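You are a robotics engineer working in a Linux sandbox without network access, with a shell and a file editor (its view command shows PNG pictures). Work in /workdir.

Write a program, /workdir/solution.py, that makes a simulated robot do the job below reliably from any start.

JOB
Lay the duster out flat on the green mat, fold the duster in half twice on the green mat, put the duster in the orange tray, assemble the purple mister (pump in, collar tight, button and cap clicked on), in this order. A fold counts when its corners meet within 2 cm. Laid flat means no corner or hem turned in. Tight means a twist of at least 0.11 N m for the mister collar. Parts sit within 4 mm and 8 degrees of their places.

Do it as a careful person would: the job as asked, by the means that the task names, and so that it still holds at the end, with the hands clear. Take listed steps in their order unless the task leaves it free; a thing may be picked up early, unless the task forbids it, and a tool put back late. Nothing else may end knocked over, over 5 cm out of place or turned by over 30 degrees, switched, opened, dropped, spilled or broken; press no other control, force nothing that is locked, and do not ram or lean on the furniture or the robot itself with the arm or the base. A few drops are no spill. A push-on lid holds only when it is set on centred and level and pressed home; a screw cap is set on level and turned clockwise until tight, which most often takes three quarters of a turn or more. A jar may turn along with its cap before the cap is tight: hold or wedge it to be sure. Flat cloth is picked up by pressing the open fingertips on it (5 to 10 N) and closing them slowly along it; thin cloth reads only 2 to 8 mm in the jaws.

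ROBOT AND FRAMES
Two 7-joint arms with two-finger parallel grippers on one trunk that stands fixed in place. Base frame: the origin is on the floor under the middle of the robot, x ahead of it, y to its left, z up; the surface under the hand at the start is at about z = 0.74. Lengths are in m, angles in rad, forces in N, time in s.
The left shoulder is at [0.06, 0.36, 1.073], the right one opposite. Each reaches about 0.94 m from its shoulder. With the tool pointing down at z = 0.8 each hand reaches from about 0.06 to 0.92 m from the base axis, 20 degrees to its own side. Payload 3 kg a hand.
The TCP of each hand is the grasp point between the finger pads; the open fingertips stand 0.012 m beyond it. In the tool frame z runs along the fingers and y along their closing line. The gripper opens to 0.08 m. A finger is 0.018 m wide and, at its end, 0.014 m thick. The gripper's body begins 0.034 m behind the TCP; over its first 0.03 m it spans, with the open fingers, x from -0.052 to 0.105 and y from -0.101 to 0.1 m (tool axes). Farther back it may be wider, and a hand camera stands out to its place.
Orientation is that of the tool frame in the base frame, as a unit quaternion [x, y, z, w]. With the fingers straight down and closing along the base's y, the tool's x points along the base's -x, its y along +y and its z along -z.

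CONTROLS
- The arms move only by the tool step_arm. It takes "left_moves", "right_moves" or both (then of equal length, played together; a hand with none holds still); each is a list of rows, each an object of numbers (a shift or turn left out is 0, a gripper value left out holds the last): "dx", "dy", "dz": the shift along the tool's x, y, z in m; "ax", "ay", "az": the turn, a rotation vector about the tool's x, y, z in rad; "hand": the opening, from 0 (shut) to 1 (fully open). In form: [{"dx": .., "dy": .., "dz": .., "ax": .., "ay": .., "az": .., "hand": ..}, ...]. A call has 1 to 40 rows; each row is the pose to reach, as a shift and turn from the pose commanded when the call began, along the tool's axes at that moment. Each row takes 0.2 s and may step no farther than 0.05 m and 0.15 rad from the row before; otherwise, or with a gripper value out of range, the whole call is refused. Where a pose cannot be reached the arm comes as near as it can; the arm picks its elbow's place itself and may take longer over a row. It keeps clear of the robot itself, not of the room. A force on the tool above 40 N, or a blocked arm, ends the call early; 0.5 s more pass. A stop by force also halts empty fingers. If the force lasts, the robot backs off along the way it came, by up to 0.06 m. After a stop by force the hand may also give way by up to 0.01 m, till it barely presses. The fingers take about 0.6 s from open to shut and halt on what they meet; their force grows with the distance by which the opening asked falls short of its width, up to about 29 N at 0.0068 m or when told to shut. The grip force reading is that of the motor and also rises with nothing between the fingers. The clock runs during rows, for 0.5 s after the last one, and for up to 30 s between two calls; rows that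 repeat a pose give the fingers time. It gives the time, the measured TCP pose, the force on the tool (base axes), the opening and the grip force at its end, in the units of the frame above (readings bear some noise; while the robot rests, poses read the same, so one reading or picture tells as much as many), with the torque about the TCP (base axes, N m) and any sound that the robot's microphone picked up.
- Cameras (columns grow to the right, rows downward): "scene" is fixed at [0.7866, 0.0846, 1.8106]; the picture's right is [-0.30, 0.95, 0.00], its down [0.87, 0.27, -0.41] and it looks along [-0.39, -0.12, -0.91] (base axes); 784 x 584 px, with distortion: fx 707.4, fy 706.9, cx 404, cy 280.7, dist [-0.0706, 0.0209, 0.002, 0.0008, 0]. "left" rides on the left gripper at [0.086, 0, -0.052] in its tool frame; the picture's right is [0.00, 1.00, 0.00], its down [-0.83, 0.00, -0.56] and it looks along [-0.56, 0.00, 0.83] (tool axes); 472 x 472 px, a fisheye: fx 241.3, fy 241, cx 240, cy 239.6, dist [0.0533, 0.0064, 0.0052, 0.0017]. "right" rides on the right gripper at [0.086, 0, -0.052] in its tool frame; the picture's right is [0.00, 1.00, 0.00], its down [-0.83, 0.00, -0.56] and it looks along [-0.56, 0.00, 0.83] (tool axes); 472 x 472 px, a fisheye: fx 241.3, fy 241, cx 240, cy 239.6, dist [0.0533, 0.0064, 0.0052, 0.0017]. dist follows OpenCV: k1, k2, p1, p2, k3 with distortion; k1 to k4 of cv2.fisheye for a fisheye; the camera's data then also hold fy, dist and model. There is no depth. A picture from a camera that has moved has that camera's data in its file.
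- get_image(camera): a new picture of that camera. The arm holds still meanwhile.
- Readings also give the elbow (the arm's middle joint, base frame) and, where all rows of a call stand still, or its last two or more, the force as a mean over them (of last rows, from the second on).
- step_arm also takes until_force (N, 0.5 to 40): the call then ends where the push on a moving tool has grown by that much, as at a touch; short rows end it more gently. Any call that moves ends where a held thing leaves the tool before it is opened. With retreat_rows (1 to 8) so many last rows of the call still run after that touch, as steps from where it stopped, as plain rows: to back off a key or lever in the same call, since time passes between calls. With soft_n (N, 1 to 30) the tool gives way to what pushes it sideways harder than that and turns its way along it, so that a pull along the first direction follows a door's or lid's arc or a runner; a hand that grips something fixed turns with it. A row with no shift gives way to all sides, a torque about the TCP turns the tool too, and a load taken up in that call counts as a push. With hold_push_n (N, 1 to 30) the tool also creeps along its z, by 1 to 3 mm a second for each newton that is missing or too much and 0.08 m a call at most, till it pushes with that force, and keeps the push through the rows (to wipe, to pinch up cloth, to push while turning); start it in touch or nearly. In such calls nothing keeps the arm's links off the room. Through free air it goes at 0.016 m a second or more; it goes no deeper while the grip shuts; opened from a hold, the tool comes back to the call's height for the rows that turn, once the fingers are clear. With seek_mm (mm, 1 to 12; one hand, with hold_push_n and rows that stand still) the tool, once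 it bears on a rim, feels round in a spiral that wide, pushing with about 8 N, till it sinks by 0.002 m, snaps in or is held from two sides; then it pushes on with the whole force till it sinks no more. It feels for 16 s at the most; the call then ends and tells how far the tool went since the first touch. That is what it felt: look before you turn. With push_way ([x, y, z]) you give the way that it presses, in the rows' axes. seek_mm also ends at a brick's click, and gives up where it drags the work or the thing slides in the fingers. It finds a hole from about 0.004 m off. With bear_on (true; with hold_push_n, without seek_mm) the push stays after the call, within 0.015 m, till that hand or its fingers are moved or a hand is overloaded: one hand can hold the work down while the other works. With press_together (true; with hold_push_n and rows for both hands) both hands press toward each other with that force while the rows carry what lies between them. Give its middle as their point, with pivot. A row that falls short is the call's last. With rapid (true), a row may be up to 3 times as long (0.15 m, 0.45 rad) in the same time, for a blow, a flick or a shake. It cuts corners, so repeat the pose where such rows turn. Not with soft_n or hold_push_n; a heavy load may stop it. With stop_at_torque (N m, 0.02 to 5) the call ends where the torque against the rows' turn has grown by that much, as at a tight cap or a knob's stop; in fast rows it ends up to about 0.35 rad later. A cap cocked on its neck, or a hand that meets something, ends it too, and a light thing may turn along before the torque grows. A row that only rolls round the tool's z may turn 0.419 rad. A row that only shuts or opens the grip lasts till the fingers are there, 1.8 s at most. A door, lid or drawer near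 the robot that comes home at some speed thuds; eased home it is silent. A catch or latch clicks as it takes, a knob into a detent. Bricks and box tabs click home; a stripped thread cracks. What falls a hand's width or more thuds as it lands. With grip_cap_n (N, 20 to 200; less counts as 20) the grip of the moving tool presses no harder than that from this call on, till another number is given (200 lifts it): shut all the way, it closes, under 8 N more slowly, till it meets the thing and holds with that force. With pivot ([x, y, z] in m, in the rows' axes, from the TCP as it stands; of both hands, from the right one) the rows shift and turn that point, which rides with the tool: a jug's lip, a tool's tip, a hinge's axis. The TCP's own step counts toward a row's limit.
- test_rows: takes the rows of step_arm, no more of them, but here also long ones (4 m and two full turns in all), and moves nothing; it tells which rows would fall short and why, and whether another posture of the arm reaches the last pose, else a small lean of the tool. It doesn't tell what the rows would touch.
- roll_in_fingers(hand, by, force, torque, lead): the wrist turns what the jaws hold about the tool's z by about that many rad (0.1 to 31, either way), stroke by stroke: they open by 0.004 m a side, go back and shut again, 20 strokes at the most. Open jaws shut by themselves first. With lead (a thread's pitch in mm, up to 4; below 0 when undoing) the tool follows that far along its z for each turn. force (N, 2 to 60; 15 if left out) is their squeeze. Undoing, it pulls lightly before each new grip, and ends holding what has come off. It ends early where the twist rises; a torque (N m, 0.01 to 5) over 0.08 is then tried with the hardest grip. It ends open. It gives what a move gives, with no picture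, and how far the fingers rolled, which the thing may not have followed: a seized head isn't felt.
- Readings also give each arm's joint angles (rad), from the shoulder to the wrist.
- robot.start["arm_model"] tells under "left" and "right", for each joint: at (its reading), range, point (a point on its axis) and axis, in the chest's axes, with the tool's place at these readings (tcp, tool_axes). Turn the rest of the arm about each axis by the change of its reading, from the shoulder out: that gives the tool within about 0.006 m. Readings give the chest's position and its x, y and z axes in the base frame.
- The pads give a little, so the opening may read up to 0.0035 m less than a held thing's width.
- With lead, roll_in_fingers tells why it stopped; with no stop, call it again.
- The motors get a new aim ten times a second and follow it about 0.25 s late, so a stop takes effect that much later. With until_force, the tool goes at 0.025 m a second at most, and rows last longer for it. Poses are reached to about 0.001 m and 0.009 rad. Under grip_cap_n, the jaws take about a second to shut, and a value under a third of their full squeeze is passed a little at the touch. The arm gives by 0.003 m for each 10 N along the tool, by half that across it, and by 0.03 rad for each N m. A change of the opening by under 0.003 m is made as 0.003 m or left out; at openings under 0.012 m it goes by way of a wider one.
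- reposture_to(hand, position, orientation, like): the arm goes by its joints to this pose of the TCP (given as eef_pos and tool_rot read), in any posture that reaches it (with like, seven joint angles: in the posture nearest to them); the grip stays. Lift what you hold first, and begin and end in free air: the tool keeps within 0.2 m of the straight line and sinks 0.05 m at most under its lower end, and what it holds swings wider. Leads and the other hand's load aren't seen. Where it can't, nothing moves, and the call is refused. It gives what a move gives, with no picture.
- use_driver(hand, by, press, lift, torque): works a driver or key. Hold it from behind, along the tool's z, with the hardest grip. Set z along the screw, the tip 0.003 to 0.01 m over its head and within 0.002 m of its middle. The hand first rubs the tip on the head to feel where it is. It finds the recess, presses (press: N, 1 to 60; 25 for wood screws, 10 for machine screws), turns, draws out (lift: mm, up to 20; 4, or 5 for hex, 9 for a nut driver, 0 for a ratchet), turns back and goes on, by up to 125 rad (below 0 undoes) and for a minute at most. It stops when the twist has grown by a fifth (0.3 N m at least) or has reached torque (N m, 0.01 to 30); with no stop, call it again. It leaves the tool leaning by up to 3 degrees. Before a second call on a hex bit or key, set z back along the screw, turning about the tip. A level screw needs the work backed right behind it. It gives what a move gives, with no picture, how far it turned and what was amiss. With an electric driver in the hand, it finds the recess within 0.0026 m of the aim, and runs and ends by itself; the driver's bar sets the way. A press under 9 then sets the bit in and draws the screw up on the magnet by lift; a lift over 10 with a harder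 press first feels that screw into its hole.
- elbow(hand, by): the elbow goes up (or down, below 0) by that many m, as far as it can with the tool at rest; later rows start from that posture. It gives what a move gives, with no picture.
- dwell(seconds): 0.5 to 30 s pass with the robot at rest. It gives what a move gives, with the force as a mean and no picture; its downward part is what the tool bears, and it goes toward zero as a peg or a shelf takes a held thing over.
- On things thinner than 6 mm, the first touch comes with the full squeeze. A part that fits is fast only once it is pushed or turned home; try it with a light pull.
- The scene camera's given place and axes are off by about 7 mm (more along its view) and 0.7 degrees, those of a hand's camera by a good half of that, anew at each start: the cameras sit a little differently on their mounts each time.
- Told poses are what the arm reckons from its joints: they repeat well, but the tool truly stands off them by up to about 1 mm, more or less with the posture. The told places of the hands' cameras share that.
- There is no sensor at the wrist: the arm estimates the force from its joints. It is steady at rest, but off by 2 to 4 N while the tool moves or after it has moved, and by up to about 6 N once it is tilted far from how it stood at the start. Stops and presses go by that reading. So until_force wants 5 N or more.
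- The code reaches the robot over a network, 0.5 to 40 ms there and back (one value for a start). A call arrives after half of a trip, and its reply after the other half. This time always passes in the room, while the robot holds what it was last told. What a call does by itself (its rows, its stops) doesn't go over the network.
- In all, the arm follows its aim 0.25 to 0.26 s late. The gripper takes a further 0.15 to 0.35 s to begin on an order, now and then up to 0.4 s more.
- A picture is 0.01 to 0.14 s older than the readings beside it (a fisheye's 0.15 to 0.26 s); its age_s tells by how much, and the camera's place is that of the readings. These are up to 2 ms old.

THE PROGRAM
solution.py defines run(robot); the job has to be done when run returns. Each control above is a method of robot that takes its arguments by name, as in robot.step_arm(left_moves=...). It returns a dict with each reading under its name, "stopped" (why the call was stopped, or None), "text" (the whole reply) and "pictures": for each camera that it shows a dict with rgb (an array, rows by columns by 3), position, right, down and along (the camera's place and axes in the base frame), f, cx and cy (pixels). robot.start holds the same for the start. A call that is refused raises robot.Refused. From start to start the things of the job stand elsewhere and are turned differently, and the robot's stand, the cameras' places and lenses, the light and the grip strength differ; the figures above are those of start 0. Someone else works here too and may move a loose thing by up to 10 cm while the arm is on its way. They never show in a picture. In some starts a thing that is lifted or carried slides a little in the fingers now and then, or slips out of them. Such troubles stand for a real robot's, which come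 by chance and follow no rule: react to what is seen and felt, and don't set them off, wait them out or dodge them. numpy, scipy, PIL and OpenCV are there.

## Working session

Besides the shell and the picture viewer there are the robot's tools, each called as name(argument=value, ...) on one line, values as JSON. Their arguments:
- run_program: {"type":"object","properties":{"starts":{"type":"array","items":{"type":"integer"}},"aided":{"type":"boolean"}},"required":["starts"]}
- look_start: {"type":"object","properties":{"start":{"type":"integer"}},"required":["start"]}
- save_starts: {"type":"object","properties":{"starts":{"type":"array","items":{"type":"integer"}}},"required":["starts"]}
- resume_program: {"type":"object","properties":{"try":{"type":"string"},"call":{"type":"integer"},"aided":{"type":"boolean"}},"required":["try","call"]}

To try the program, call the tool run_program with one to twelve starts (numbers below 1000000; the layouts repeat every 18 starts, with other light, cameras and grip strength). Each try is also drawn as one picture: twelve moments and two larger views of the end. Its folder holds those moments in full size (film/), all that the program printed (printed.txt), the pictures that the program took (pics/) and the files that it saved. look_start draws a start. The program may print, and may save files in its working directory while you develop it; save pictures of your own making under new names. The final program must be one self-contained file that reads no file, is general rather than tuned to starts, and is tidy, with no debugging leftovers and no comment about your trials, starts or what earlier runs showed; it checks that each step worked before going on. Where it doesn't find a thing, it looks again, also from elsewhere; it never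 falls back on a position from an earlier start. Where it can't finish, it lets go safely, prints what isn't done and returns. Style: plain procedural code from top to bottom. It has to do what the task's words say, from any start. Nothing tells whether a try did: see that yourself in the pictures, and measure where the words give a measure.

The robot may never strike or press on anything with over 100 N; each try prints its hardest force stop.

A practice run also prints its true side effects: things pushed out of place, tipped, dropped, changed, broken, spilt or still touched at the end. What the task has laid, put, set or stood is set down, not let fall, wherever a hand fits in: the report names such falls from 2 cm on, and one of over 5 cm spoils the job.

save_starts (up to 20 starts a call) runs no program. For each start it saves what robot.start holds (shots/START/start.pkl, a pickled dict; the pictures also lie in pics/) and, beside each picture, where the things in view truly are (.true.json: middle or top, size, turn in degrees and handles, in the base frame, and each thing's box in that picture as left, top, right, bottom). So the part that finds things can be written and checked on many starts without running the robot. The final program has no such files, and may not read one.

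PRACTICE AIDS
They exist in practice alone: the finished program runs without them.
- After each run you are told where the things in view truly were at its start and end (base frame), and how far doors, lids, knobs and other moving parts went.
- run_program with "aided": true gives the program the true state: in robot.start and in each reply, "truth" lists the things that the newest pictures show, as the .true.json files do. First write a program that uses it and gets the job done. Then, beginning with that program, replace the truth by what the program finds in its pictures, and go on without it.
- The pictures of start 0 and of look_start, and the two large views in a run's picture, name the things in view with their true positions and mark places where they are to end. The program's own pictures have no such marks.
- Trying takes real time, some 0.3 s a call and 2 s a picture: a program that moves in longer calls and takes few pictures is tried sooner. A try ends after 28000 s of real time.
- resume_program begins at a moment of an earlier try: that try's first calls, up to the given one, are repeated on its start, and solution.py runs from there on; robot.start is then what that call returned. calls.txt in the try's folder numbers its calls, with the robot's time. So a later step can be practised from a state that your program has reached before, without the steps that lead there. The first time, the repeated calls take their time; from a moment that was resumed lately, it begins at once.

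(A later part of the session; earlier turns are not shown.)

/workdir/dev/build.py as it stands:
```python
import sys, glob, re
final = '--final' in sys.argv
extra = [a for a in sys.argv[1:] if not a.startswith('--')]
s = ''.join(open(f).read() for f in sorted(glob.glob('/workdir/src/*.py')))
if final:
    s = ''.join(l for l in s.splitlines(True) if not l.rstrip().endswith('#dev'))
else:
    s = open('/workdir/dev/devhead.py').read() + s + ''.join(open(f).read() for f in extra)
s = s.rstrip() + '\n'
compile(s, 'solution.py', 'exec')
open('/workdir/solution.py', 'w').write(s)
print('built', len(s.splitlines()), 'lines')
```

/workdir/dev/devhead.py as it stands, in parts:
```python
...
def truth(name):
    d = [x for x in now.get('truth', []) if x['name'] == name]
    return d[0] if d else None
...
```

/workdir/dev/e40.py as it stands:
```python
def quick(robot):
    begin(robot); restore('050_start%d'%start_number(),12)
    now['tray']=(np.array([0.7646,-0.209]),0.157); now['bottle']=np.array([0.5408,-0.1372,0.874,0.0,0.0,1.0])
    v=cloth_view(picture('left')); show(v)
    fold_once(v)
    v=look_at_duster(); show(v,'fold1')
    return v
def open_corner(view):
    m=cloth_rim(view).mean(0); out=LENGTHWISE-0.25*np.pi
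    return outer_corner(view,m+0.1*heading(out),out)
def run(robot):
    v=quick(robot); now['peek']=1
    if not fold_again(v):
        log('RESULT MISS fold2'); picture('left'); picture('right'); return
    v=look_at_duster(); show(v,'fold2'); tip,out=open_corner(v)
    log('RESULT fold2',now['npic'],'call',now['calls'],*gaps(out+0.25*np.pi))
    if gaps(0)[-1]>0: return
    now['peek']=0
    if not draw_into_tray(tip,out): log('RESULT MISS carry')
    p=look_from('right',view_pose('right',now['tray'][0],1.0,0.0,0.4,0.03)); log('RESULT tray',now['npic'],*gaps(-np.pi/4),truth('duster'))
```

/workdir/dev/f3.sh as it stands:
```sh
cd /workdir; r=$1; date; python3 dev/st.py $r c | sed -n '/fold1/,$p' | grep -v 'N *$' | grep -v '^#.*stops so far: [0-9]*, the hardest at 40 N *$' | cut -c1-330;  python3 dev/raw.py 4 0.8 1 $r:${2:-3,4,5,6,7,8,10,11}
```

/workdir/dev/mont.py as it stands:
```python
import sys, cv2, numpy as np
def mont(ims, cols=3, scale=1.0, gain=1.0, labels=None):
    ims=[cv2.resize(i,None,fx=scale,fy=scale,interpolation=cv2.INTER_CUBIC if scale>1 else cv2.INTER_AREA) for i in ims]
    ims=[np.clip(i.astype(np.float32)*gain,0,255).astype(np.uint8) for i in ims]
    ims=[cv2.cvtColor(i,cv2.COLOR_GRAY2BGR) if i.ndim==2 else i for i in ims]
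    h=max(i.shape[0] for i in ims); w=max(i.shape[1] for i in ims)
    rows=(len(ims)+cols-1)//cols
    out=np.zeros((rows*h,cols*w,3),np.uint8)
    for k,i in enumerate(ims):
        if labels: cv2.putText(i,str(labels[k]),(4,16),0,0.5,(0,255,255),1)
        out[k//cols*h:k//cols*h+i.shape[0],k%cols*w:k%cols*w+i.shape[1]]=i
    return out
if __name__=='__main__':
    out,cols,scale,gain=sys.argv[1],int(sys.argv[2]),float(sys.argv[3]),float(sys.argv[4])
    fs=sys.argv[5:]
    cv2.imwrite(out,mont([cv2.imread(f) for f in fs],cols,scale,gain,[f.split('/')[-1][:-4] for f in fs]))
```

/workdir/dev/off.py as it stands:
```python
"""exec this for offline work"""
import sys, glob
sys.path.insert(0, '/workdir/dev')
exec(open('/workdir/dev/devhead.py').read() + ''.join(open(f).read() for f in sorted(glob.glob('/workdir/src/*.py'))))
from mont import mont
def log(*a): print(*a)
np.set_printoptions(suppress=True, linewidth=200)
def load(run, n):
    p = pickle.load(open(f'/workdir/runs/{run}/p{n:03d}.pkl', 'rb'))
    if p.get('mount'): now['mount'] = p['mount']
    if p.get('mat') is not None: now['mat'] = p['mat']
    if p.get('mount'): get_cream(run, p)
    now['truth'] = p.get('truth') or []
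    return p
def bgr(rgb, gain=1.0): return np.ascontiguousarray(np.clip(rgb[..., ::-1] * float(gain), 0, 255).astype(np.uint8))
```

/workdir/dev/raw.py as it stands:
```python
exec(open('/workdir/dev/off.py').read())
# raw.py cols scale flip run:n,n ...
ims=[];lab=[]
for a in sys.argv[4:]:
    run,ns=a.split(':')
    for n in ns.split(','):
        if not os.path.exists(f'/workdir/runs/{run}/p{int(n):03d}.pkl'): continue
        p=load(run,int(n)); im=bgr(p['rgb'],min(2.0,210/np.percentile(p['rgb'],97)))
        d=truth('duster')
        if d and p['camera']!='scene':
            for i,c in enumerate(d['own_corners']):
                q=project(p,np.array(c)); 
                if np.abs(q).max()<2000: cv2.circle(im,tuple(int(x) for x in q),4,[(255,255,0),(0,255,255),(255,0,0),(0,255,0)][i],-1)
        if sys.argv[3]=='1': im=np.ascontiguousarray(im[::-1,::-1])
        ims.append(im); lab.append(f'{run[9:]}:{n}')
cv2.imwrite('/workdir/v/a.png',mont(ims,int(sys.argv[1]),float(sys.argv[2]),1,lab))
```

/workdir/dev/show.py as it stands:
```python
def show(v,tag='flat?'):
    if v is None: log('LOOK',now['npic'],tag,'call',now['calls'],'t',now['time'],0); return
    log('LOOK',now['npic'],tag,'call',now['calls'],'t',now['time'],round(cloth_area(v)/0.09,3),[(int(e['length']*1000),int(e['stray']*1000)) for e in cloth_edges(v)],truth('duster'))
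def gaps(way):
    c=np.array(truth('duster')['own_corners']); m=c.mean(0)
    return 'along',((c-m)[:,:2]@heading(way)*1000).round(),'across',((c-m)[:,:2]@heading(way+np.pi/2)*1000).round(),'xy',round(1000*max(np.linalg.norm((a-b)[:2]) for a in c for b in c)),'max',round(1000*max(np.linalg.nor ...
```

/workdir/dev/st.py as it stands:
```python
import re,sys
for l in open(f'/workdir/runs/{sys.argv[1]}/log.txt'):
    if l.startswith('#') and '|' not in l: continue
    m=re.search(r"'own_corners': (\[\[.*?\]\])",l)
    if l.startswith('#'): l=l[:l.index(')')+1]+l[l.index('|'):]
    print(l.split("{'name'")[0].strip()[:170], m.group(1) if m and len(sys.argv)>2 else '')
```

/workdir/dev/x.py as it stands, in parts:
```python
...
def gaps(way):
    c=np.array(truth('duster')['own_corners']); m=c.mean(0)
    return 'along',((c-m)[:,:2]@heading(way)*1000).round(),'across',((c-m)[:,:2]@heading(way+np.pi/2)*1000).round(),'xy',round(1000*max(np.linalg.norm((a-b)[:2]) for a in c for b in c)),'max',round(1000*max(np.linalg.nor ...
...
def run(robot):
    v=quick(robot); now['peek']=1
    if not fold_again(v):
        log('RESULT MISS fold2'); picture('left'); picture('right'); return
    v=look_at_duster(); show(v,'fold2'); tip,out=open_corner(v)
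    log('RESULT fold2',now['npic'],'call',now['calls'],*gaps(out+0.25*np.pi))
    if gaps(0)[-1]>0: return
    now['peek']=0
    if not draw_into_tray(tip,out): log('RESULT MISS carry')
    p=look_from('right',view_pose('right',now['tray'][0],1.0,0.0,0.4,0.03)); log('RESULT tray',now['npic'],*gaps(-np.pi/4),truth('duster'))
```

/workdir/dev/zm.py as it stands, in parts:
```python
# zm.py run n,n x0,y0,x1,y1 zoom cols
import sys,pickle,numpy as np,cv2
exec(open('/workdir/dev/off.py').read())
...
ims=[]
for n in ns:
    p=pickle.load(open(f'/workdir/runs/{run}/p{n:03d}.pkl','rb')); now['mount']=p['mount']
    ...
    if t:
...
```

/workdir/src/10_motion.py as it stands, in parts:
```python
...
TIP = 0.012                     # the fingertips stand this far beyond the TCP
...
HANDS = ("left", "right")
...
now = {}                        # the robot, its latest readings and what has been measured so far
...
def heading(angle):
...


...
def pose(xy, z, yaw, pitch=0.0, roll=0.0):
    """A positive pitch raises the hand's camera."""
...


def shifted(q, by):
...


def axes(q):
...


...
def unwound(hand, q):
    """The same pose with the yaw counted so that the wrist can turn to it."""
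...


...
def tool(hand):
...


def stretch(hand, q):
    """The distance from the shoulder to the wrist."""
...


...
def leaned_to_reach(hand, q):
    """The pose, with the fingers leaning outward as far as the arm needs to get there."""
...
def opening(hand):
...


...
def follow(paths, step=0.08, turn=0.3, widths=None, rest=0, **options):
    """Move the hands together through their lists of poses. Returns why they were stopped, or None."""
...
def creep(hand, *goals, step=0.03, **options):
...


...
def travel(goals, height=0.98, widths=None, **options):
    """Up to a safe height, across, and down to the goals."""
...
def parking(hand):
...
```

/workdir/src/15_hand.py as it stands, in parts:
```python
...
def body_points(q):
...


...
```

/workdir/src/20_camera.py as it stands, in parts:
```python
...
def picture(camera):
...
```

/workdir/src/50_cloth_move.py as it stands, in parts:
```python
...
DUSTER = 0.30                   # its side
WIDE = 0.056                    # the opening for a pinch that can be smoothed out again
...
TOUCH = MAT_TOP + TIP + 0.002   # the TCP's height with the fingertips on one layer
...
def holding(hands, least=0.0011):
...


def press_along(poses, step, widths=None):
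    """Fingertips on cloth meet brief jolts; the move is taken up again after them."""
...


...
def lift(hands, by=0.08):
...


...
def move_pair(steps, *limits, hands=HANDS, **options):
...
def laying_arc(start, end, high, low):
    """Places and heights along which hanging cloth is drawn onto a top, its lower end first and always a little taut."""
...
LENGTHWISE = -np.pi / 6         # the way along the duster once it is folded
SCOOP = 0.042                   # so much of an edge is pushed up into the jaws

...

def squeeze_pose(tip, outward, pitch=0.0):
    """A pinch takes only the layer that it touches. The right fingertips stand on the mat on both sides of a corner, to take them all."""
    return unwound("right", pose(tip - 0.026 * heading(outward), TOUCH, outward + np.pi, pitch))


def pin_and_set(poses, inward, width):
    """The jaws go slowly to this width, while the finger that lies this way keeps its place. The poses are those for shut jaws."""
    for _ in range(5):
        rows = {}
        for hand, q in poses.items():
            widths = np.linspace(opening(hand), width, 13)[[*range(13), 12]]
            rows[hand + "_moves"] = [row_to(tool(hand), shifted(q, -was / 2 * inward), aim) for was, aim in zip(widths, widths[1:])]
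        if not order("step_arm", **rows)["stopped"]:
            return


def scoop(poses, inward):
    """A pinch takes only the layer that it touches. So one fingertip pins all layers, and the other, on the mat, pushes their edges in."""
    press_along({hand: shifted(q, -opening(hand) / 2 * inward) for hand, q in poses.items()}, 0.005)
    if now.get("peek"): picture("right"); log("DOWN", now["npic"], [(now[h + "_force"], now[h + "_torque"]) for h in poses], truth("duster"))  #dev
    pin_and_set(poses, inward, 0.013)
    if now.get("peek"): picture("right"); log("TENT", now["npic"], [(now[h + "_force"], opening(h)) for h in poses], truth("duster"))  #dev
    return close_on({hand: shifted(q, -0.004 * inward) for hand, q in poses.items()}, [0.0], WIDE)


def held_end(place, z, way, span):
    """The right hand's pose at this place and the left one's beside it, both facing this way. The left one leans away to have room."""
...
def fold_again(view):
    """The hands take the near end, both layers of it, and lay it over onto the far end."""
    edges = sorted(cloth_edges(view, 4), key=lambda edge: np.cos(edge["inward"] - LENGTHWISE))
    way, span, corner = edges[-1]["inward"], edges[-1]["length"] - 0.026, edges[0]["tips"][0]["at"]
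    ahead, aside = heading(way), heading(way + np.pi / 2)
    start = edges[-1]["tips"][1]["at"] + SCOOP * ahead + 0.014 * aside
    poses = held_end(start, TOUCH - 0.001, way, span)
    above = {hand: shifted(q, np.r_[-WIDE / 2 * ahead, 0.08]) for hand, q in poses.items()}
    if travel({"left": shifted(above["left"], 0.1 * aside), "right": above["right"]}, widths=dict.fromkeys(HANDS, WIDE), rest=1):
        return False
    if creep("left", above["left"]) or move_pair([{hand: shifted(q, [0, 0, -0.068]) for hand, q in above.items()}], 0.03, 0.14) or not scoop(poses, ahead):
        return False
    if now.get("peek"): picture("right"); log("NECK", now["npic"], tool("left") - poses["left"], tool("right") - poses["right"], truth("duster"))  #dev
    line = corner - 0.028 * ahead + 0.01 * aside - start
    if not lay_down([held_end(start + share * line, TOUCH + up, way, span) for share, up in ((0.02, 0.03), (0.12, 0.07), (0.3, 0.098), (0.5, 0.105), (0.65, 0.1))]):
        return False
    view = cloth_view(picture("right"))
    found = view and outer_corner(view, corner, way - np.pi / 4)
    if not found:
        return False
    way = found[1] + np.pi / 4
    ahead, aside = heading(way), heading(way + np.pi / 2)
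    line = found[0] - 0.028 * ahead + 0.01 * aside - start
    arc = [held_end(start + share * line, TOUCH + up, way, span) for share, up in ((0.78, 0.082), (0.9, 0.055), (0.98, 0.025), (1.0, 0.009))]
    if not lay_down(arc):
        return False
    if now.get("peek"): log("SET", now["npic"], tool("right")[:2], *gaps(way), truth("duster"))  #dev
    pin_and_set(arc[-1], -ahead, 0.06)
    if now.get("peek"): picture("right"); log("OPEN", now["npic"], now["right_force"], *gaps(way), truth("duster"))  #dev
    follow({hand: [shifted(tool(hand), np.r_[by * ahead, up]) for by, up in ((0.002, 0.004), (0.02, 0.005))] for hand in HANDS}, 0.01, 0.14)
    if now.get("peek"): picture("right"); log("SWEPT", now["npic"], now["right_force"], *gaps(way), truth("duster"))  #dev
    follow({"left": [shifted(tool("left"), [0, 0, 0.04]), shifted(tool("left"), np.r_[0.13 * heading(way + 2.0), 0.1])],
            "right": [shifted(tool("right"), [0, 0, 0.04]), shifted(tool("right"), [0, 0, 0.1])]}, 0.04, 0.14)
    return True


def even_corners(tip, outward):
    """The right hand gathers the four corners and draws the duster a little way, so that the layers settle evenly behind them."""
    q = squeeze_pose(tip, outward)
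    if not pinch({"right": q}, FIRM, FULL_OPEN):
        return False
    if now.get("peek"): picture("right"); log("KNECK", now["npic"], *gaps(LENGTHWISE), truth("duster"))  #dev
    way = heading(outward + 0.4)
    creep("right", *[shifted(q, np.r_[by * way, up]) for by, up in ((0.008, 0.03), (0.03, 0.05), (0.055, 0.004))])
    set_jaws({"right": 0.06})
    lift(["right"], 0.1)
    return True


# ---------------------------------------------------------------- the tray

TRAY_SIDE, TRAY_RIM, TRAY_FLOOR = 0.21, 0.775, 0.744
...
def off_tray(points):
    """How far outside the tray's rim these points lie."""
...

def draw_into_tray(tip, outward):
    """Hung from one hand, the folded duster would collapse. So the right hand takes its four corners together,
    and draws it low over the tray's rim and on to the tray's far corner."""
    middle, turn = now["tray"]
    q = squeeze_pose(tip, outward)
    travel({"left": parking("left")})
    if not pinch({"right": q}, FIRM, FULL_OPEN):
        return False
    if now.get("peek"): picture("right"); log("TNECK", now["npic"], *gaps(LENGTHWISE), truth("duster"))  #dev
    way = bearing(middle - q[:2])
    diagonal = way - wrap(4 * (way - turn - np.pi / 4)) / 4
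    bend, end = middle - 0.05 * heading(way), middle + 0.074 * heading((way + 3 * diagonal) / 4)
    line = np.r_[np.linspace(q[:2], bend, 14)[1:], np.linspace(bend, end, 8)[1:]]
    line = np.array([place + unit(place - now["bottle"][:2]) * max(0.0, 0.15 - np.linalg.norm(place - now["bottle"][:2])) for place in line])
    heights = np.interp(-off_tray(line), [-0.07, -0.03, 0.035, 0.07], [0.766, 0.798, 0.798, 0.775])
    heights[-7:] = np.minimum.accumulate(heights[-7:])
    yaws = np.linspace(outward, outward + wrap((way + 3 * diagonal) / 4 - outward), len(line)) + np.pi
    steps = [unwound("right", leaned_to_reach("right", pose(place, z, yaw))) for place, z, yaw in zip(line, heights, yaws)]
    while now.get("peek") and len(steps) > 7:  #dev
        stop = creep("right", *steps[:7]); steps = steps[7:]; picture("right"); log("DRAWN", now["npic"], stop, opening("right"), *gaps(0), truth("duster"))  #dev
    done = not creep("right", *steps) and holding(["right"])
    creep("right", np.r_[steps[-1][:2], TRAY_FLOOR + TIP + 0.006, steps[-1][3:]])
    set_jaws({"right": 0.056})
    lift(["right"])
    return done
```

View /workdir/v/a.png

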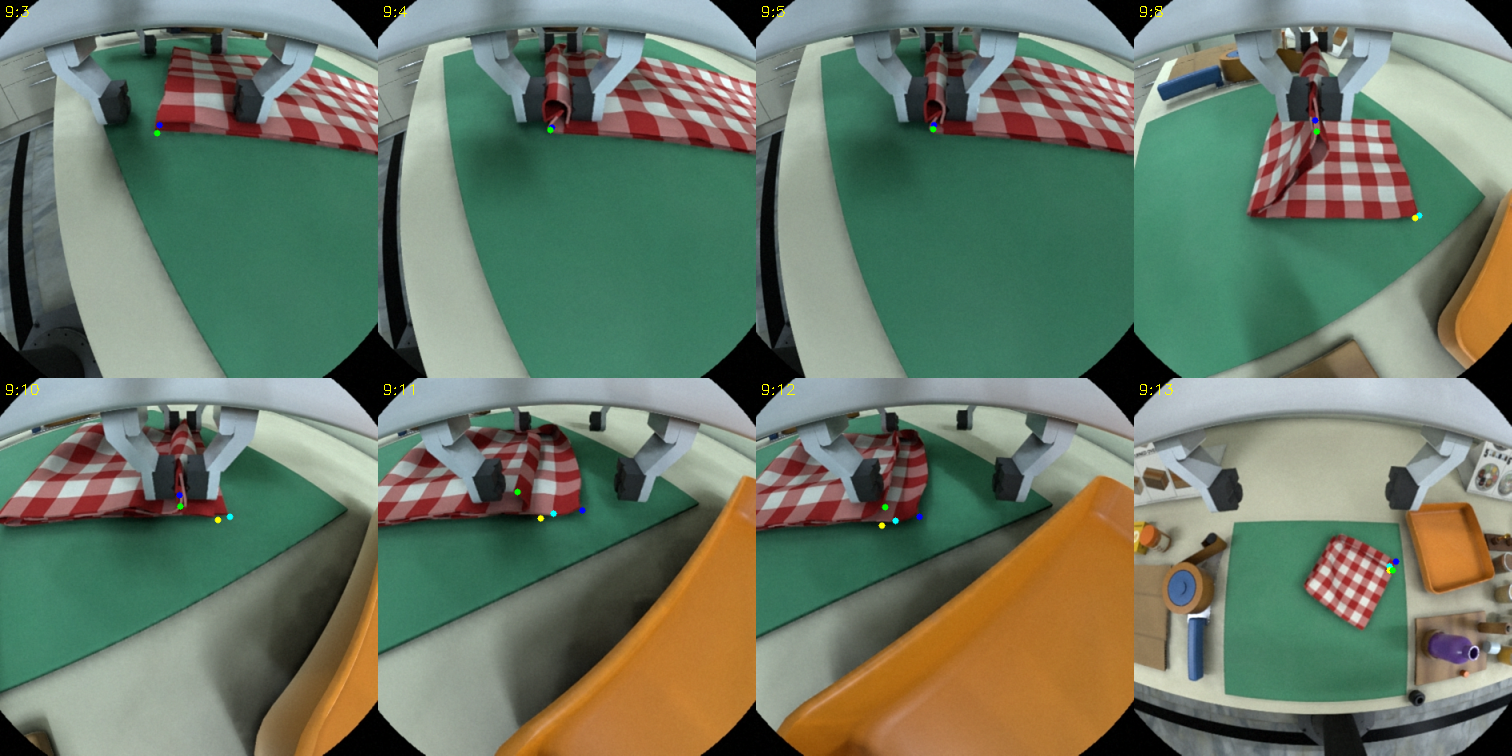

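```bash
cd /workdir; grep -n "^#2[5-9]\|^#3[0-3]" runs/083_start9/log.txt | sed 's/J\[[^]]*\]//g' | cut -c1-260; python3 dev/zm.py 083_start9 3,4,5,10,11,12 90,30,350,200 2 3
```

```text
31:#25 t=271.9 (1s)  n3  L [0.5756, 0.3031, 0.8373] [-2.07, -0.42, 0.19] F[-0.1, 1.6, 2.1] w0.0557  R [0.4677, 0.1056, 0.8359] [1.07, 0.04, -0.06] F[0.3, 0.4, -1.5] w0.056  
32:#26 t=273.2 (2s)  n4  L [0.5272, 0.2153, 0.8386] [-2.07, -0.42, 0.18] F[0.2, 2.5, 0.6] w0.0557  
33:#27 t=274.3 (3s)  n3  L [0.5271, 0.2152, 0.7706] [-2.07, -0.43, 0.19] F[-0.1, 1.8, 1.5] w0.0557  R [0.468, 0.1069, 0.7693] [1.07, 0.03, -0.07] F[0.0, 0.7, -1.4] w0.056  
34:#28 t=275.6 (5s)  n4  L [0.5274, 0.2149, 0.7593] [-2.07, -0.42, 0.18] F[-0.1, 0.7, 5.8] w0.0557  R [0.4677, 0.1063, 0.7573] [1.08, 0.04, -0.06] F[0.0, 1.1, 2.7] w0.056  
35:#29 image right -> p003
37:#30 t=279.3 (20s)  n13  L [0.5463, 0.2065, 0.7587] [-2.07, -0.42, 0.18] F[-4.5, 3.3, 9.9] w0.0126  R [0.4855, 0.0965, 0.7574] [1.07, 0.03, -0.07] F[-3.8, 3.3, 6.7] w0.0128  
38:#31 image right -> p004
40:#32 t=280.9 (7s)  n1  L [0.5469, 0.2061, 0.7587] [-2.07, -0.43, 0.18] F[-2.8, 2.8, 10.5] w0.0078  R [0.4858, 0.0965, 0.7576] [1.07, 0.03, -0.07] F[-4.3, 2.7, 6.9] w0.0091  
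42:#33 image right -> p005
```

View /workdir/v/a.png

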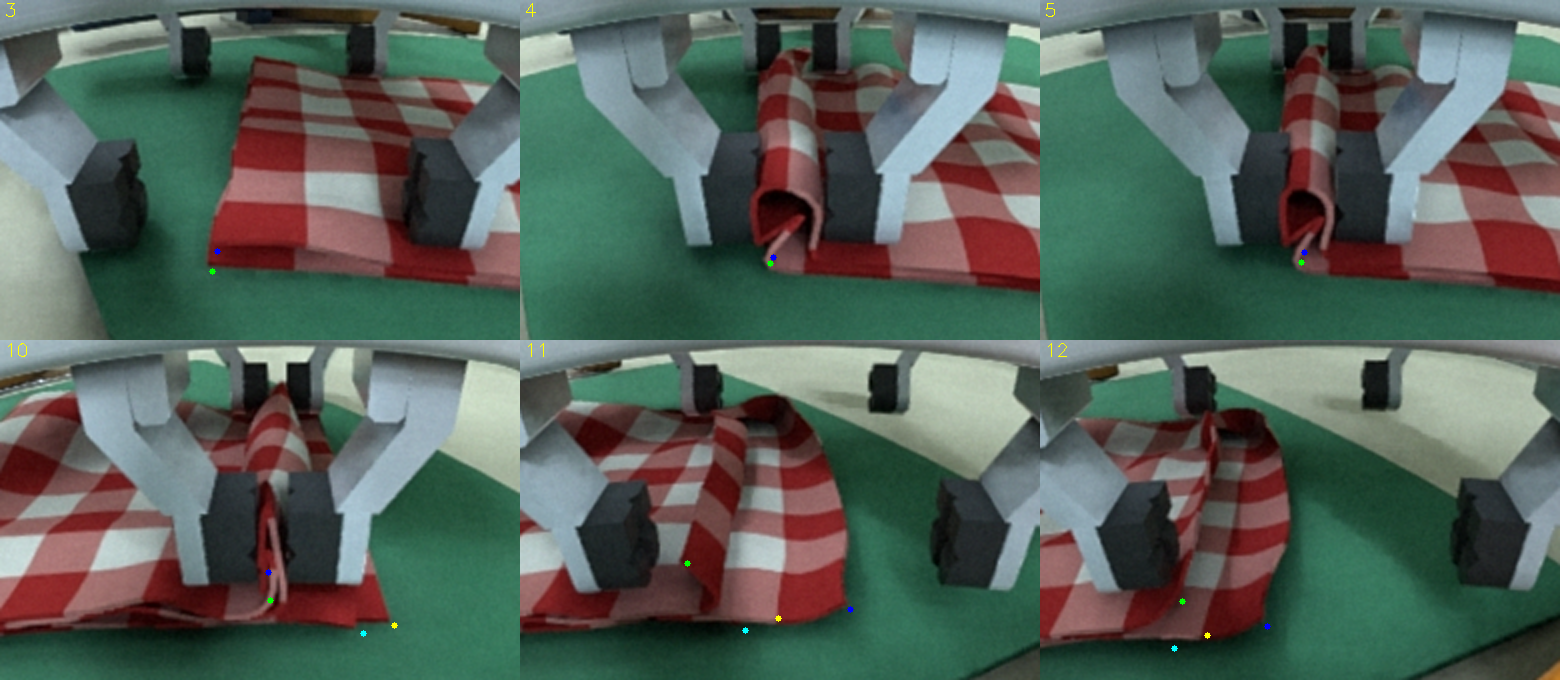

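```bash
cd /workdir; python3 - <<'E'
s=open('src/50_cloth_move.py').read()
s=s.replace("""    press_along({hand: shifted(q, -opening(hand) / 2 * inward) for hand, q in poses.items()}, 0.005)
""","""    press_along({hand: shifted(q, -(opening(hand) / 2 + (hand == "right") * 0.008) * inward) for hand, q in poses.items()}, 0.005)
    press_along({hand: shifted(q, -opening(hand) / 2 * inward) for hand, q in poses.items()}, 0.005)
""")
s=s.replace("SCOOP = 0.042","SCOOP = 0.045")
s=s.replace("""above = {hand: shifted(q, np.r_[-WIDE / 2 * ahead, 0.08])""","""above = {hand: shifted(q, np.r_[-(WIDE / 2 + (hand == "right") * 0.008) * ahead, 0.08])""")
s=s.replace("- 0.028 * ahead + 0.01 * aside - start","- 0.036 * ahead + 0.012 * aside - start")
s=s.replace("pin_and_set(arc[-1], -ahead, 0.06)","pin_and_set(arc[-1], -ahead, 0.04)")
s=s.replace("""    follow({hand: [shifted(tool(hand), np.r_[by * ahead, up]) for by, up in ((0.002, 0.004), (0.02, 0.005))] for hand in HANDS}, 0.01, 0.14)
""","""    move_pair([held_end(start + line + by * ahead, TOUCH + up, way, span) for by, up in ((0.04, 0.011), (0.062, 0.008))], 0.01, 0.14)
""")
open('src/50_cloth_move.py','w').write(s)
E
cat dev/show.py dev/mh.py dev/e40.py > dev/x.py; python3 dev/build.py dev/x.py
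```

```text
built 1936 lines
```

resume_program(try="050_start9", call=153, aided=true)

```text
start 9: the program ran to its end; ended at 315 s after 54 calls; force stops 0; side effects: none; picture: runs/084_start9/film.png
truly, at the start (base frame, m): duster middle [0.632, 0.084, 0.76], its own corners [[0.596, 0.028, 0.744], [0.551, 0.072, 0.774], [0.686, 0.109, 0.744], [0.741, 0.04, 0.744]], 24% lying open; green mat top [0.625, 0.118, 0.743], turned 90.0 degrees; duster tray top [0.766, -0.209, 0.744], turned -81.0 degrees; mister pump middle [0.559, -0.285, 0.817], turned -90.0 degrees; mister collar middle [0.422, -0.099, 0.752], turned 136.0 degrees; spray button middle [0.459, -0.221, 0.756], turned 178.0 degrees; mister cap middle [0.508, -0.305, 0.762], turned -110.0 degrees; salt pot middle [0.555, -0.375, 0.767], turned 90.0 degrees; turmeric pot middle [0.475, -0.375, 0.767], turned 90.0 degrees; coriander pot middle [0.635, -0.375, 0.767], turned 90.0 degrees; pepper pot middle [0.555, -0.457, 0.767], turned 90.0 degrees; cardamom pot middle [0.475, -0.457, 0.767], turned 90.0 degrees; mister bottle middle [0.54, -0.138, 0.81], turned -90.0 degrees; chilli pot middle [0.635, -0.457, 0.767], turned 90.0 degrees; mister board middle [0.525, -0.2, 0.786], turned -90.0 degrees; cumin pot middle [0.715, -0.375, 0.767], turned 90.0 degrees
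truly, at the end (base frame, m): duster middle [0.698, 0.048, 0.748], its own corners [[0.715, -0.039, 0.744], [0.712, -0.04, 0.744], [0.736, -0.052, 0.747], [0.734, -0.051, 0.757]], 28% lying open; green mat top [0.625, 0.118, 0.743], turned 90.0 degrees; duster tray top [0.766, -0.209, 0.744], turned -81.0 degrees; mister pump middle [0.559, -0.285, 0.817], turned -90.0 degrees; mister collar middle [0.422, -0.099, 0.752], turned 136.0 degrees; spray button middle [0.459, -0.221, 0.756], turned 178.0 degrees; mister cap middle [0.508, -0.305, 0.762], turned -110.0 degrees; turmeric pot middle [0.475, -0.375, 0.767], turned 90.0 degrees; mister bottle middle [0.54, -0.138, 0.81], turned -90.0 degrees; salt pot middle [0.555, -0.375, 0.767], turned 90.0 degrees; cardamom pot middle [0.475, -0.457, 0.767], turned 90.0 degrees; mister board middle [0.525, -0.2, 0.786], turned -90.0 degrees; pepper pot middle [0.555, -0.457, 0.767], turned 90.0 degrees; coriander pot middle [0.635, -0.375, 0.767], turned 90.0 degrees; blue tape gun middle [0.618, 0.384, 0.769], turned 0.0 degrees; chilli pot middle [0.635, -0.457, 0.767], turned 90.0 degrees
truly, parts that move: brown carton right wall turns from 90 (shut) to 0 (open) degrees: 2 at the start, 2 to 2 on the way, 2 at the end; brown carton right top flap turns from 90 (shut) to 0 (open) degrees: -0 at the start, -0 to -0 on the way, -0 at the end; brown carton right bottom flap turns from 90 (shut) to 0 (open) degrees: -0 at the start, -0 to -0 on the way, -0 at the end; brown carton back wall turns from 90 (shut) to 0 (open) degrees: 178 at the start, 178 to 178 on the way, 178 at the end; brown carton back bottom flap turns from 90 (shut) to 0 (open) degrees: 0 at the start, 0 to 0 on the way, 0 at the end; brown carton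 back top flap turns from 90 (shut) to 0 (open) degrees: 0 at the start, 0 to 0 on the way, 0 at the end
```

```bash
cd /workdir; bash dev/f3.sh 084_start9 3 | grep -v "^CORNER\|^LAID\|^NECK\|^PINCH"; python3 dev/zm.py 084_start9 3,4,8,10,11,12 90,30,350,200 2 3
```

```text
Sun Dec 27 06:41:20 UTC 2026
LOOK 2 fold1 call 22 t 268.8 0.512 [(305, 4), (147, 3), (305, 2), (151, 1)] [[0.715, -0.04, 0.744], [0.712, -0.04, 0.745], [0.452, 0.102, 0.748], [0.453, 0.101, 0.744]]
DOWN 3 [([-2.4, 2.2, 2.6], [-0.22, -0.11, -0.09]), ([-2.4, 0.8, 9.3], [-0.04, 0.16, 0.21])] [[0.715, -0.04, 0.744], [0.712, -0.04, 0.745], [0.457, 0.097, 0.751], [0.453, 0.101, 0.744]]
#31 t=284.9 (13s)| stopped in row 13 (left hand): the held thing left the tool; the commanded pose is now the measured one 
TENT 4 [([-2.6, 2.0, 3.4], 0.0115), ([-1.3, 4.0, 4.3], 0.013)] [[0.715, -0.039, 0.744], [0.711, -0.037, 0.745], [0.478, 0.086, 0.753], [0.48, 0.088, 0.746]]
SET 10 [ 0.6944 -0.016 ] along [ 16.  11. -14. -13.] across [ 1.  1. -3.  0.] xy 30 max 34 [[0.715, -0.039, 0.744], [0.711, -0.037, 0.745], [0.687, -0.029, 0.76], [0.689, -0.026, 0.754]]
OPEN 11 [-0.5, -0.3, -1.3] along [  6.   1.   4. -11.] across [ 2.  0. -2.  0.] xy 17 max 27 [[0.715, -0.039, 0.744], [0.71, -0.038, 0.744], [0.712, -0.041, 0.761], [0.699, -0.032, 0.764]]
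SWEPT 12 [-1.9, -0.7, 2.3] along [-11. -14.  13.  12.] across [ 1. -1. -0.  0.] xy 27 max 27 [[0.715, -0.039, 0.744], [0.712, -0.04, 0.745], [0.736, -0.052, 0.746], [0.735, -0.051, 0.755]]
LOOK 13 fold2 call 54 t 314.5 0.285 [(163, 3), (152, 2), (159, 3), (159, 2)] [[0.715, -0.039, 0.744], [0.712, -0.04, 0.744], [0.736, -0.052, 0.747], [0.734, -0.051, 0.757]]
RESULT fold2 13 call 54 along [-11. -13.  13.  11.] across [ 1. -1. -0. -0.] xy 27 max 28 
```

View /workdir/v/a.png

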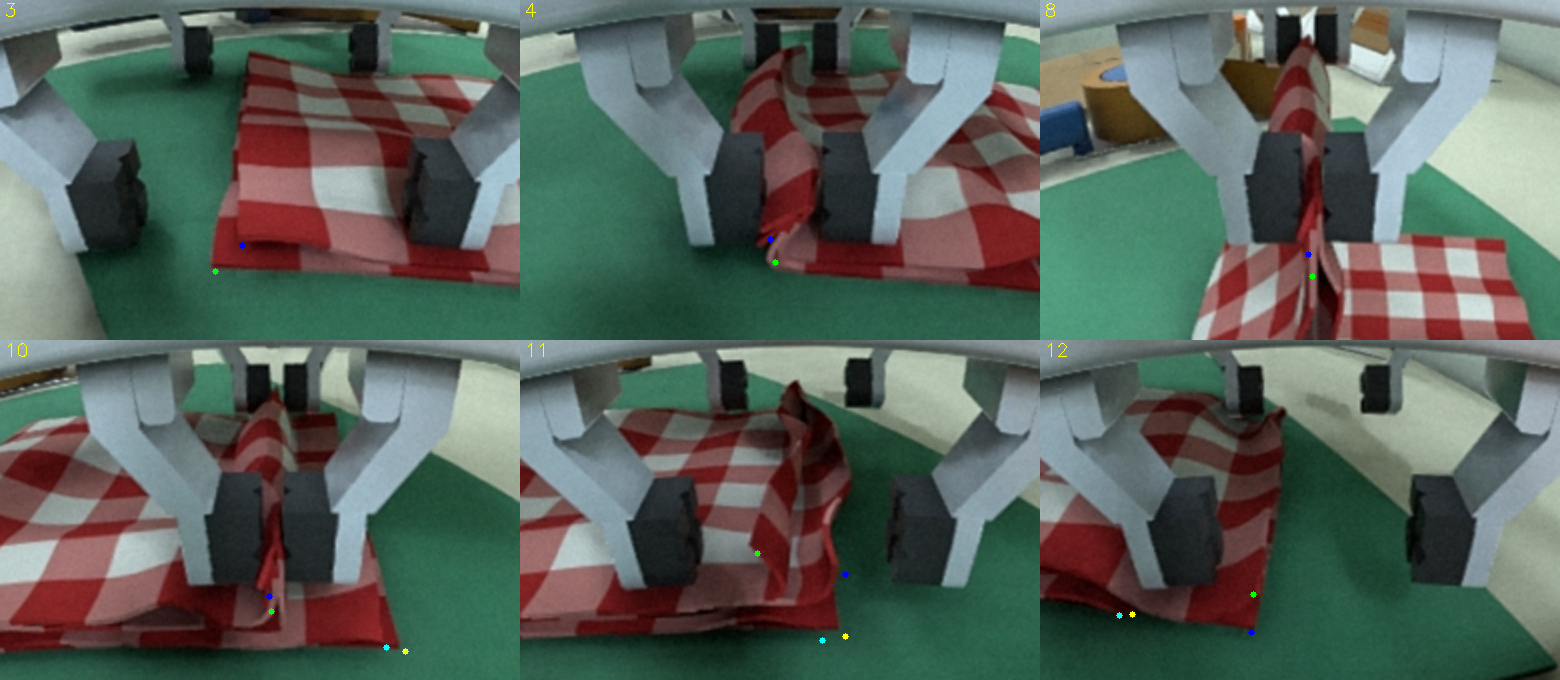

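```bash
cd /workdir; python3 - <<'E'
s=open('src/50_cloth_move.py').read()
s=s.replace("- 0.036 * ahead + 0.012 * aside - start","- 0.056 * ahead + 0.012 * aside - start")
open('src/50_cloth_move.py','w').write(s)
e=open('dev/e40.py').read().replace("if gaps(0)[-1]>0: return","if gaps(0)[-1]>25: return").replace("    now['peek']=0\n","")
open('dev/e40.py','w').write(e)
E
cat dev/show.py dev/mh.py dev/e40.py > dev/x.py; python3 dev/build.py dev/x.py
```

```text
built 1935 lines
```

resume_program(try="050_start9", call=153, aided=true)

```text
start 9: the program ran to its end; ended at 333 s after 73 calls; force stops 0; side effects: none; picture: runs/085_start9/film.png
truly, at the start (base frame, m): duster middle [0.632, 0.084, 0.76], its own corners [[0.596, 0.028, 0.744], [0.551, 0.072, 0.774], [0.686, 0.109, 0.744], [0.741, 0.04, 0.744]], 24% lying open; green mat top [0.625, 0.118, 0.743], turned 90.0 degrees; duster tray top [0.766, -0.209, 0.744], turned -81.0 degrees; mister pump middle [0.559, -0.285, 0.817], turned -90.0 degrees; mister collar middle [0.422, -0.099, 0.752], turned 136.0 degrees; spray button middle [0.459, -0.221, 0.756], turned 178.0 degrees; mister cap middle [0.508, -0.305, 0.762], turned -110.0 degrees; salt pot middle [0.555, -0.375, 0.767], turned 90.0 degrees; turmeric pot middle [0.475, -0.375, 0.767], turned 90.0 degrees; coriander pot middle [0.635, -0.375, 0.767], turned 90.0 degrees; pepper pot middle [0.555, -0.457, 0.767], turned 90.0 degrees; cardamom pot middle [0.475, -0.457, 0.767], turned 90.0 degrees; mister bottle middle [0.54, -0.138, 0.81], turned -90.0 degrees; chilli pot middle [0.635, -0.457, 0.767], turned 90.0 degrees; mister board middle [0.525, -0.2, 0.786], turned -90.0 degrees; cumin pot middle [0.715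, -0.375, 0.767], turned 90.0 degrees
truly, at the end (base frame, m): duster middle [0.765, -0.192, 0.755], its own corners [[0.819, -0.271, 0.745], [0.812, -0.275, 0.746], [0.822, -0.274, 0.755], [0.818, -0.279, 0.766]], 19% lying open; green mat top [0.625, 0.118, 0.743], turned 90.0 degrees; duster tray top [0.766, -0.209, 0.744], turned -81.0 degrees; mister pump middle [0.559, -0.285, 0.817], turned -90.0 degrees; mister collar middle [0.422, -0.099, 0.752], turned 136.0 degrees; spray button middle [0.459, -0.221, 0.756], turned 178.0 degrees; mister cap middle [0.508, -0.305, 0.762], turned -110.0 degrees; orange tray middle [0.766, -0.209, 0.757], turned -81.0 degrees; spice spoon middle [0.786, -0.38, 0.779], turned -90.0 degrees; cumin pot middle [0.715, -0.375, 0.767], turned 90.0 degrees; spoon rest middle [0.785, -0.415, 0.753], turned -90.0 degrees; coriander pot middle [0.635, -0.375, 0.767], turned 90.0 degrees; spice spoon middle [0.786, -0.45, 0.779], turned -90.0 degrees; mister bottle middle [0.54, -0.138, 0.81], turned -90.0 degrees; mister board middle [0.525, -0.2, 0.786], turned -90.0 degrees; salt pot middle [0.555, -0.375, 0.767], turned 90.0 degrees
truly, parts that move: brown carton right wall turns from 90 (shut) to 0 (open) degrees: 2 at the start, 2 to 2 on the way, 2 at the end; brown carton right top flap turns from 90 (shut) to 0 (open) degrees: -0 at the start, -0 to -0 on the way, -0 at the end; brown carton right bottom flap turns from 90 (shut) to 0 (open) degrees: -0 at the start, -0 to -0 on the way, -0 at the end; brown carton back wall turns from 90 (shut) to 0 (open) degrees: 178 at the start, 178 to 178 on the way, 178 at the end; brown carton back bottom flap turns from 90 (shut) to 0 (open) degrees: 0 at the start, 0 to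 0 on the way, 0 at the end; brown carton back top flap turns from 90 (shut) to 0 (open) degrees: 0 at the start, 0 to 0 on the way, 0 at the end; brown carton front bottom flap turns from 90 (shut) to 0 (open) degrees: 0 at the start, 0 to 0 on the way, 0 at the end; brown carton left bottom flap turns from 90 (shut) to 0 (open) degrees: 0 at the start, 0 to 0 on the way, 0 at the end
```

```bash
cd /workdir; bash dev/f3.sh 085_start9 4,11,12,13,14,15,16,17 | grep -v "^CORNER\|^LAID\|^NECK"
```

```text
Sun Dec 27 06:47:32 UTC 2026
LOOK 2 fold1 call 22 t 264.2 0.514 [(305, 3), (148, 5), (307, 1), (150, 1)] [[0.715, -0.04, 0.744], [0.713, -0.041, 0.745], [0.453, 0.1, 0.747], [0.453, 0.101, 0.744]]
DOWN 3 [([-5.3, 2.0, 5.5], [-0.19, -0.01, -0.07]), ([-0.4, -2.5, 9.9], [-0.11, 0.33, 0.35])] [[0.715, -0.04, 0.744], [0.713, -0.041, 0.745], [0.459, 0.096, 0.751], [0.453, 0.101, 0.744]]
TENT 4 [([-5.5, 3.7, 5.8], 0.0126), ([-5.9, 5.1, 11.8], 0.0125)] [[0.715, -0.04, 0.744], [0.71, -0.036, 0.746], [0.483, 0.085, 0.763], [0.48, 0.087, 0.745]]
PINCH 0.0 [('right', 0.7577, 0.0032, 6.3), ('left', 0.7591, 0.0045, 11.5)] 
-6.48932137e-05 -4.63365110e-03] [[0.715, -0.04, 0.744], [0.71, -0.036, 0.746], [0.486, 0.085, 0.766], [0.485, 0.085, 0.745]]
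SET 10 [ 0.6734 -0.0065] along [ 27.  22. -25. -24.] across [-0.  1. -0. -1.] xy 52 max 60 [[0.715, -0.04, 0.744], [0.711, -0.036, 0.746], [0.669, -0.016, 0.775], [0.669, -0.017, 0.754]]
OPEN 11 [-0.2, 0.8, -1.5] along [ 27.  22. -27. -22.] across [-1.  1.  1. -2.] xy 54 max 64 [[0.715, -0.04, 0.744], [0.712, -0.036, 0.746], [0.668, -0.013, 0.778], [0.671, -0.018, 0.753]]
SWEPT 12 [-1.4, 1.5, -1.1] along [-0. -3.  2.  1.] across [-1. -0.  1. -0.] xy 5 max 7 [[0.715, -0.04, 0.744], [0.713, -0.038, 0.745], [0.718, -0.039, 0.748], [0.717, -0.04, 0.75]]
LOOK 13 fold2 call 53 t 301.7 0.271 [(155, 3), (157, 2), (153, 2), (157, 2)] [[0.715, -0.04, 0.744], [0.713, -0.038, 0.745], [0.717, -0.039, 0.75], [0.711, -0.038, 0.758]]
RESULT fold2 13 call 53 along [ 1. -1.  3. -3.] across [-1.  0.  1. -1.] xy 6 max 15 
PINCH -0.002 [('right', 0.7552, 0.0051, -1.8)] 
TNECK 14 along [ 1. -1.  1. -0.] across [-0. -1. -0.  2.] xy 3 max 30 [[0.712, -0.032, 0.744], [0.71, -0.032, 0.746], [0.712, -0.032, 0.755], [0.712, -0.03, 0.774]]
DRAWN 15 None 0.005 along [ 1. -2.  1.  0.] across [-1. -2. -2.  4.] xy 6 max 32 [[0.737, -0.105, 0.787], [0.734, -0.106, 0.79], [0.737, -0.106, 0.799], [0.736, -0.1, 0.819]]
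DRAWN 16 None 0.005 along [-1. -3.  0.  4.] across [-1. -1. -1.  2.] xy 8 max 28 [[0.765, -0.183, 0.762], [0.763, -0.183, 0.766], [0.766, -0.183, 0.774], [0.77, -0.18, 0.789]]
RESULT tray 17 along [-2. -4.  2.  3.] across [ 4. -4.  4. -3.] xy 10 max 22 [[0.819, -0.271, 0.745], [0.812, -0.275, 0.746], [0.822, -0.274, 0.755], [0.818, -0.279, 0.766]]
```

View /workdir/v/a.png

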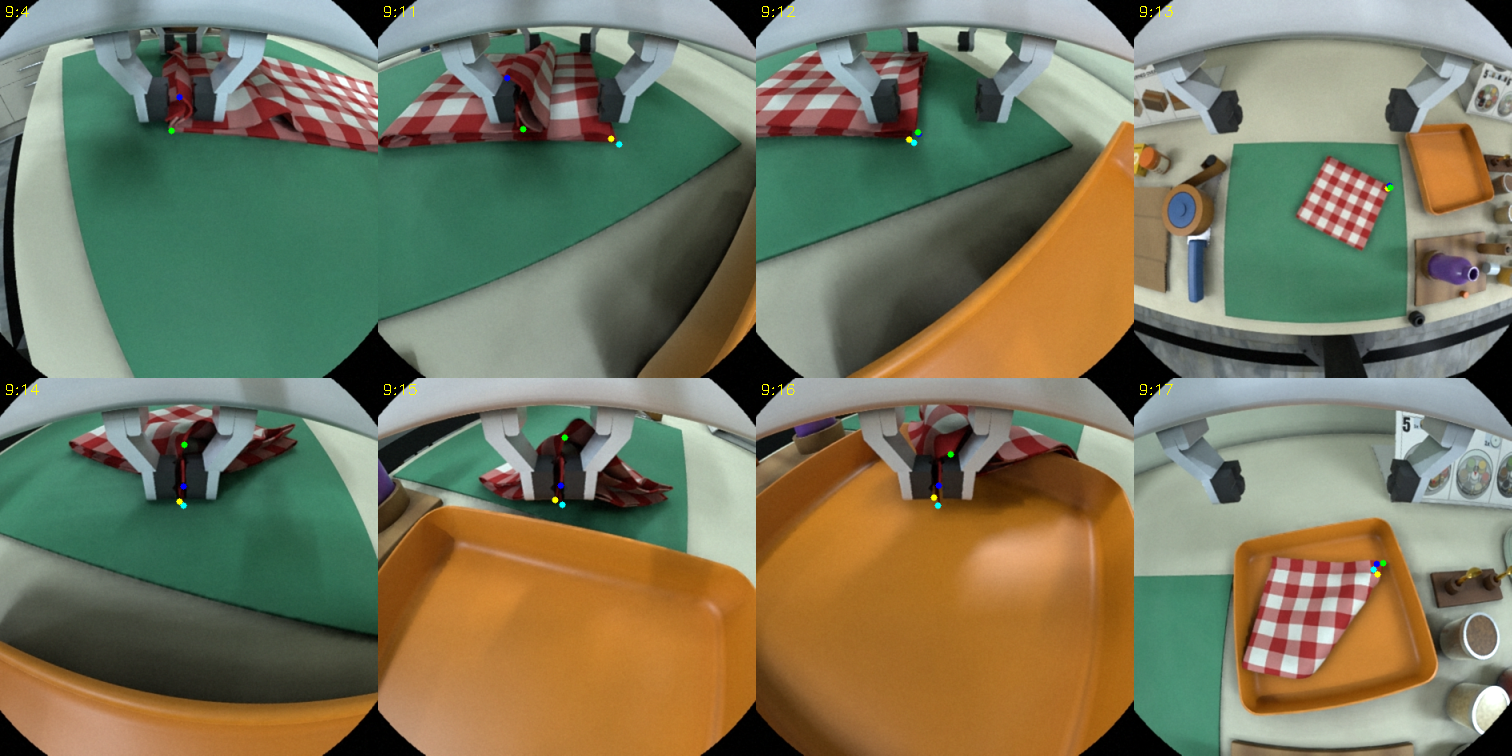

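```bash
cd /workdir; cp src/50_cloth_move.py dev/old50h.py; python3 - <<'E'
s=open('src/50_cloth_move.py').read()
a=s.index("def even_corners("); b=s.index("# ---------------------------------------------------------------- the tray")
s=s[:a]+s[b:]
a=s.index("def squeeze_pose("); b=s.index("def pin_and_set(")
s=s[:a]+s[b:]
a=s.index("def draw_into_tray(")
s=s[:a]+'''def over_tray(place, z, way):
    """The right hand's pose with the duster's end pointing this way, and with the hand's body clear of the rim."""
    q = unwound("right", leaned_to_reach("right", pose(place, z, way + np.pi / 2)))
    points = body_points(q)
    return shifted(q, [0, 0, max(0.0, (np.where(off_tray(points) > -0.02, TRAY_RIM + 0.008, TRAY_FLOOR + 0.02) - points[:, 2]).max())])


def lay_in_tray(tip, outward):
    """The right hand hangs the folded duster up by the middle of its open end, and draws it onto the tray's floor."""
    middle, turn = now["tray"]
    way = outward + np.pi / 4
    ahead, start = heading(way), tip + DUSTER / 4 * heading(way + np.pi / 2) - SCOOP * heading(way)
    q = pose(start, TOUCH + 0.001, way + np.pi / 2, 0.0, -0.1)
    for pitch in np.arange(0.0, -0.5, -0.02):
        q = unwound("right", pose(start, TOUCH + 0.001 - 0.007 * pitch, way + np.pi / 2, pitch, now.get("roll", 0.0)))
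        if stretch("right", shifted(q, 0.04 * ahead)) < 0.695:
            break
    travel({"left": parking("left")})
    if travel({"right": shifted(q, np.r_[(WIDE / 2 + 0.008) * ahead, 0.02])}, widths={"right": WIDE}, rest=1) or not scoop({"right": q}, -ahead):
        return False
    if now.get("peek"): picture("right"); log("TNECK", now["npic"], *gaps(LENGTHWISE), truth("duster"))  #dev
    into, hang = turn - np.pi / 2, TRAY_FLOOR + TIP + DUSTER / 2 - SCOOP
    near, far = middle - 0.078 * heading(into), middle + 0.034 * heading(into)
    steps = [(start - 0.008 * ahead, TOUCH + 0.05, way), (start - 0.04 * ahead, hang + 0.02, way), (start - 0.04 * ahead, hang + 0.07, way), (near, hang + 0.07, into)]
    if creep("right", *[over_tray(*step) for step in steps], rest=3) or not holding(["right"]):
        return False
    if now.get("peek"): picture("right"); log("THANG", now["npic"], *gaps(into), truth("duster"))  #dev
    arc = [over_tray(place, z, into) for place, z in laying_arc(near, far, hang + 0.012, TOUCH + 0.01)]
    done = not creep("right", *arc) and holding(["right"])
    if now.get("peek"): picture("right"); log("TSET", now["npic"], *gaps(into), truth("duster"))  #dev
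    pin_and_set({"right": arc[-1]}, -heading(into), 0.036)
    if now.get("peek"): picture("right"); log("TOPEN", now["npic"], *gaps(into), truth("duster"))  #dev
    lift(["right"])
    return done
'''
s=s.replace("""    q = pose(start, TOUCH + 0.001, way + np.pi / 2, 0.0, -0.1)
""","")
open('src/50_cloth_move.py','w').write(s)
e=open('dev/e40.py').read().replace("draw_into_tray","lay_in_tray").replace("    if not lay_in_tray","    now['roll']=-0.08\n    if not lay_in_tray")
open('dev/e40.py','w').write(e)
E
cat > /tmp/t.py <<'E'
exec(open('/workdir/dev/off.py').read())
way=-0.5
for r in (0.1,-0.1):
    q=pose([0,0],0,way+np.pi/2,0,r); y=axes(q)[:,1]; y=y*np.sign(y[:2]@heading(way)); print(r,'far finger z',y[2])
q=shifted(pose([0,0],0,way+np.pi/2),np.r_[0,0,0,0,0.04*heading(way-np.pi/2)]); y=axes(q)[:,1]; y=y*np.sign(y[:2]@heading(way)); print('held_end far',y[2])
E
python3 /tmp/t.py; grep -n "def quick" -A8 dev/e40.py | head -12; tail -5 runs/085_start9/calls.txt; grep -n "p013\|p012" runs/085_start9/log.txt
```

```text
0.1 far finger z 0.09983341664682815
-0.1 far finger z -0.09983341664682815
held_end far 0.03998933418663416
1:def quick(robot):
2-    begin(robot); restore('050_start%d'%start_number(),12)
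3-    now['tray']=(np.array([0.7646,-0.209]),0.157); now['bottle']=np.array([0.5408,-0.1372,0.874,0.0,0.0,1.0])
4-    v=cloth_view(picture('left')); show(v)
5-    fold_once(v)
6-    v=look_at_duster(); show(v,'fold1')
7-    return v
8-def open_corner(view):
9-    m=cloth_rim(view).mean(0); out=LENGTHWISE-0.25*np.pi
222 326.5 s step_arm
223 327.4 s step_arm
224 331.3 s reposture_to
225 332.7 s step_arm
226 332.7 s get_image
61:#45 image right -> p012
70:#53 image left -> p013
```

```bash
cd /workdir; cat dev/show.py dev/mh.py dev/e40.py > dev/x.py; python3 dev/build.py dev/x.py
```

```text
built 1926 lines
```

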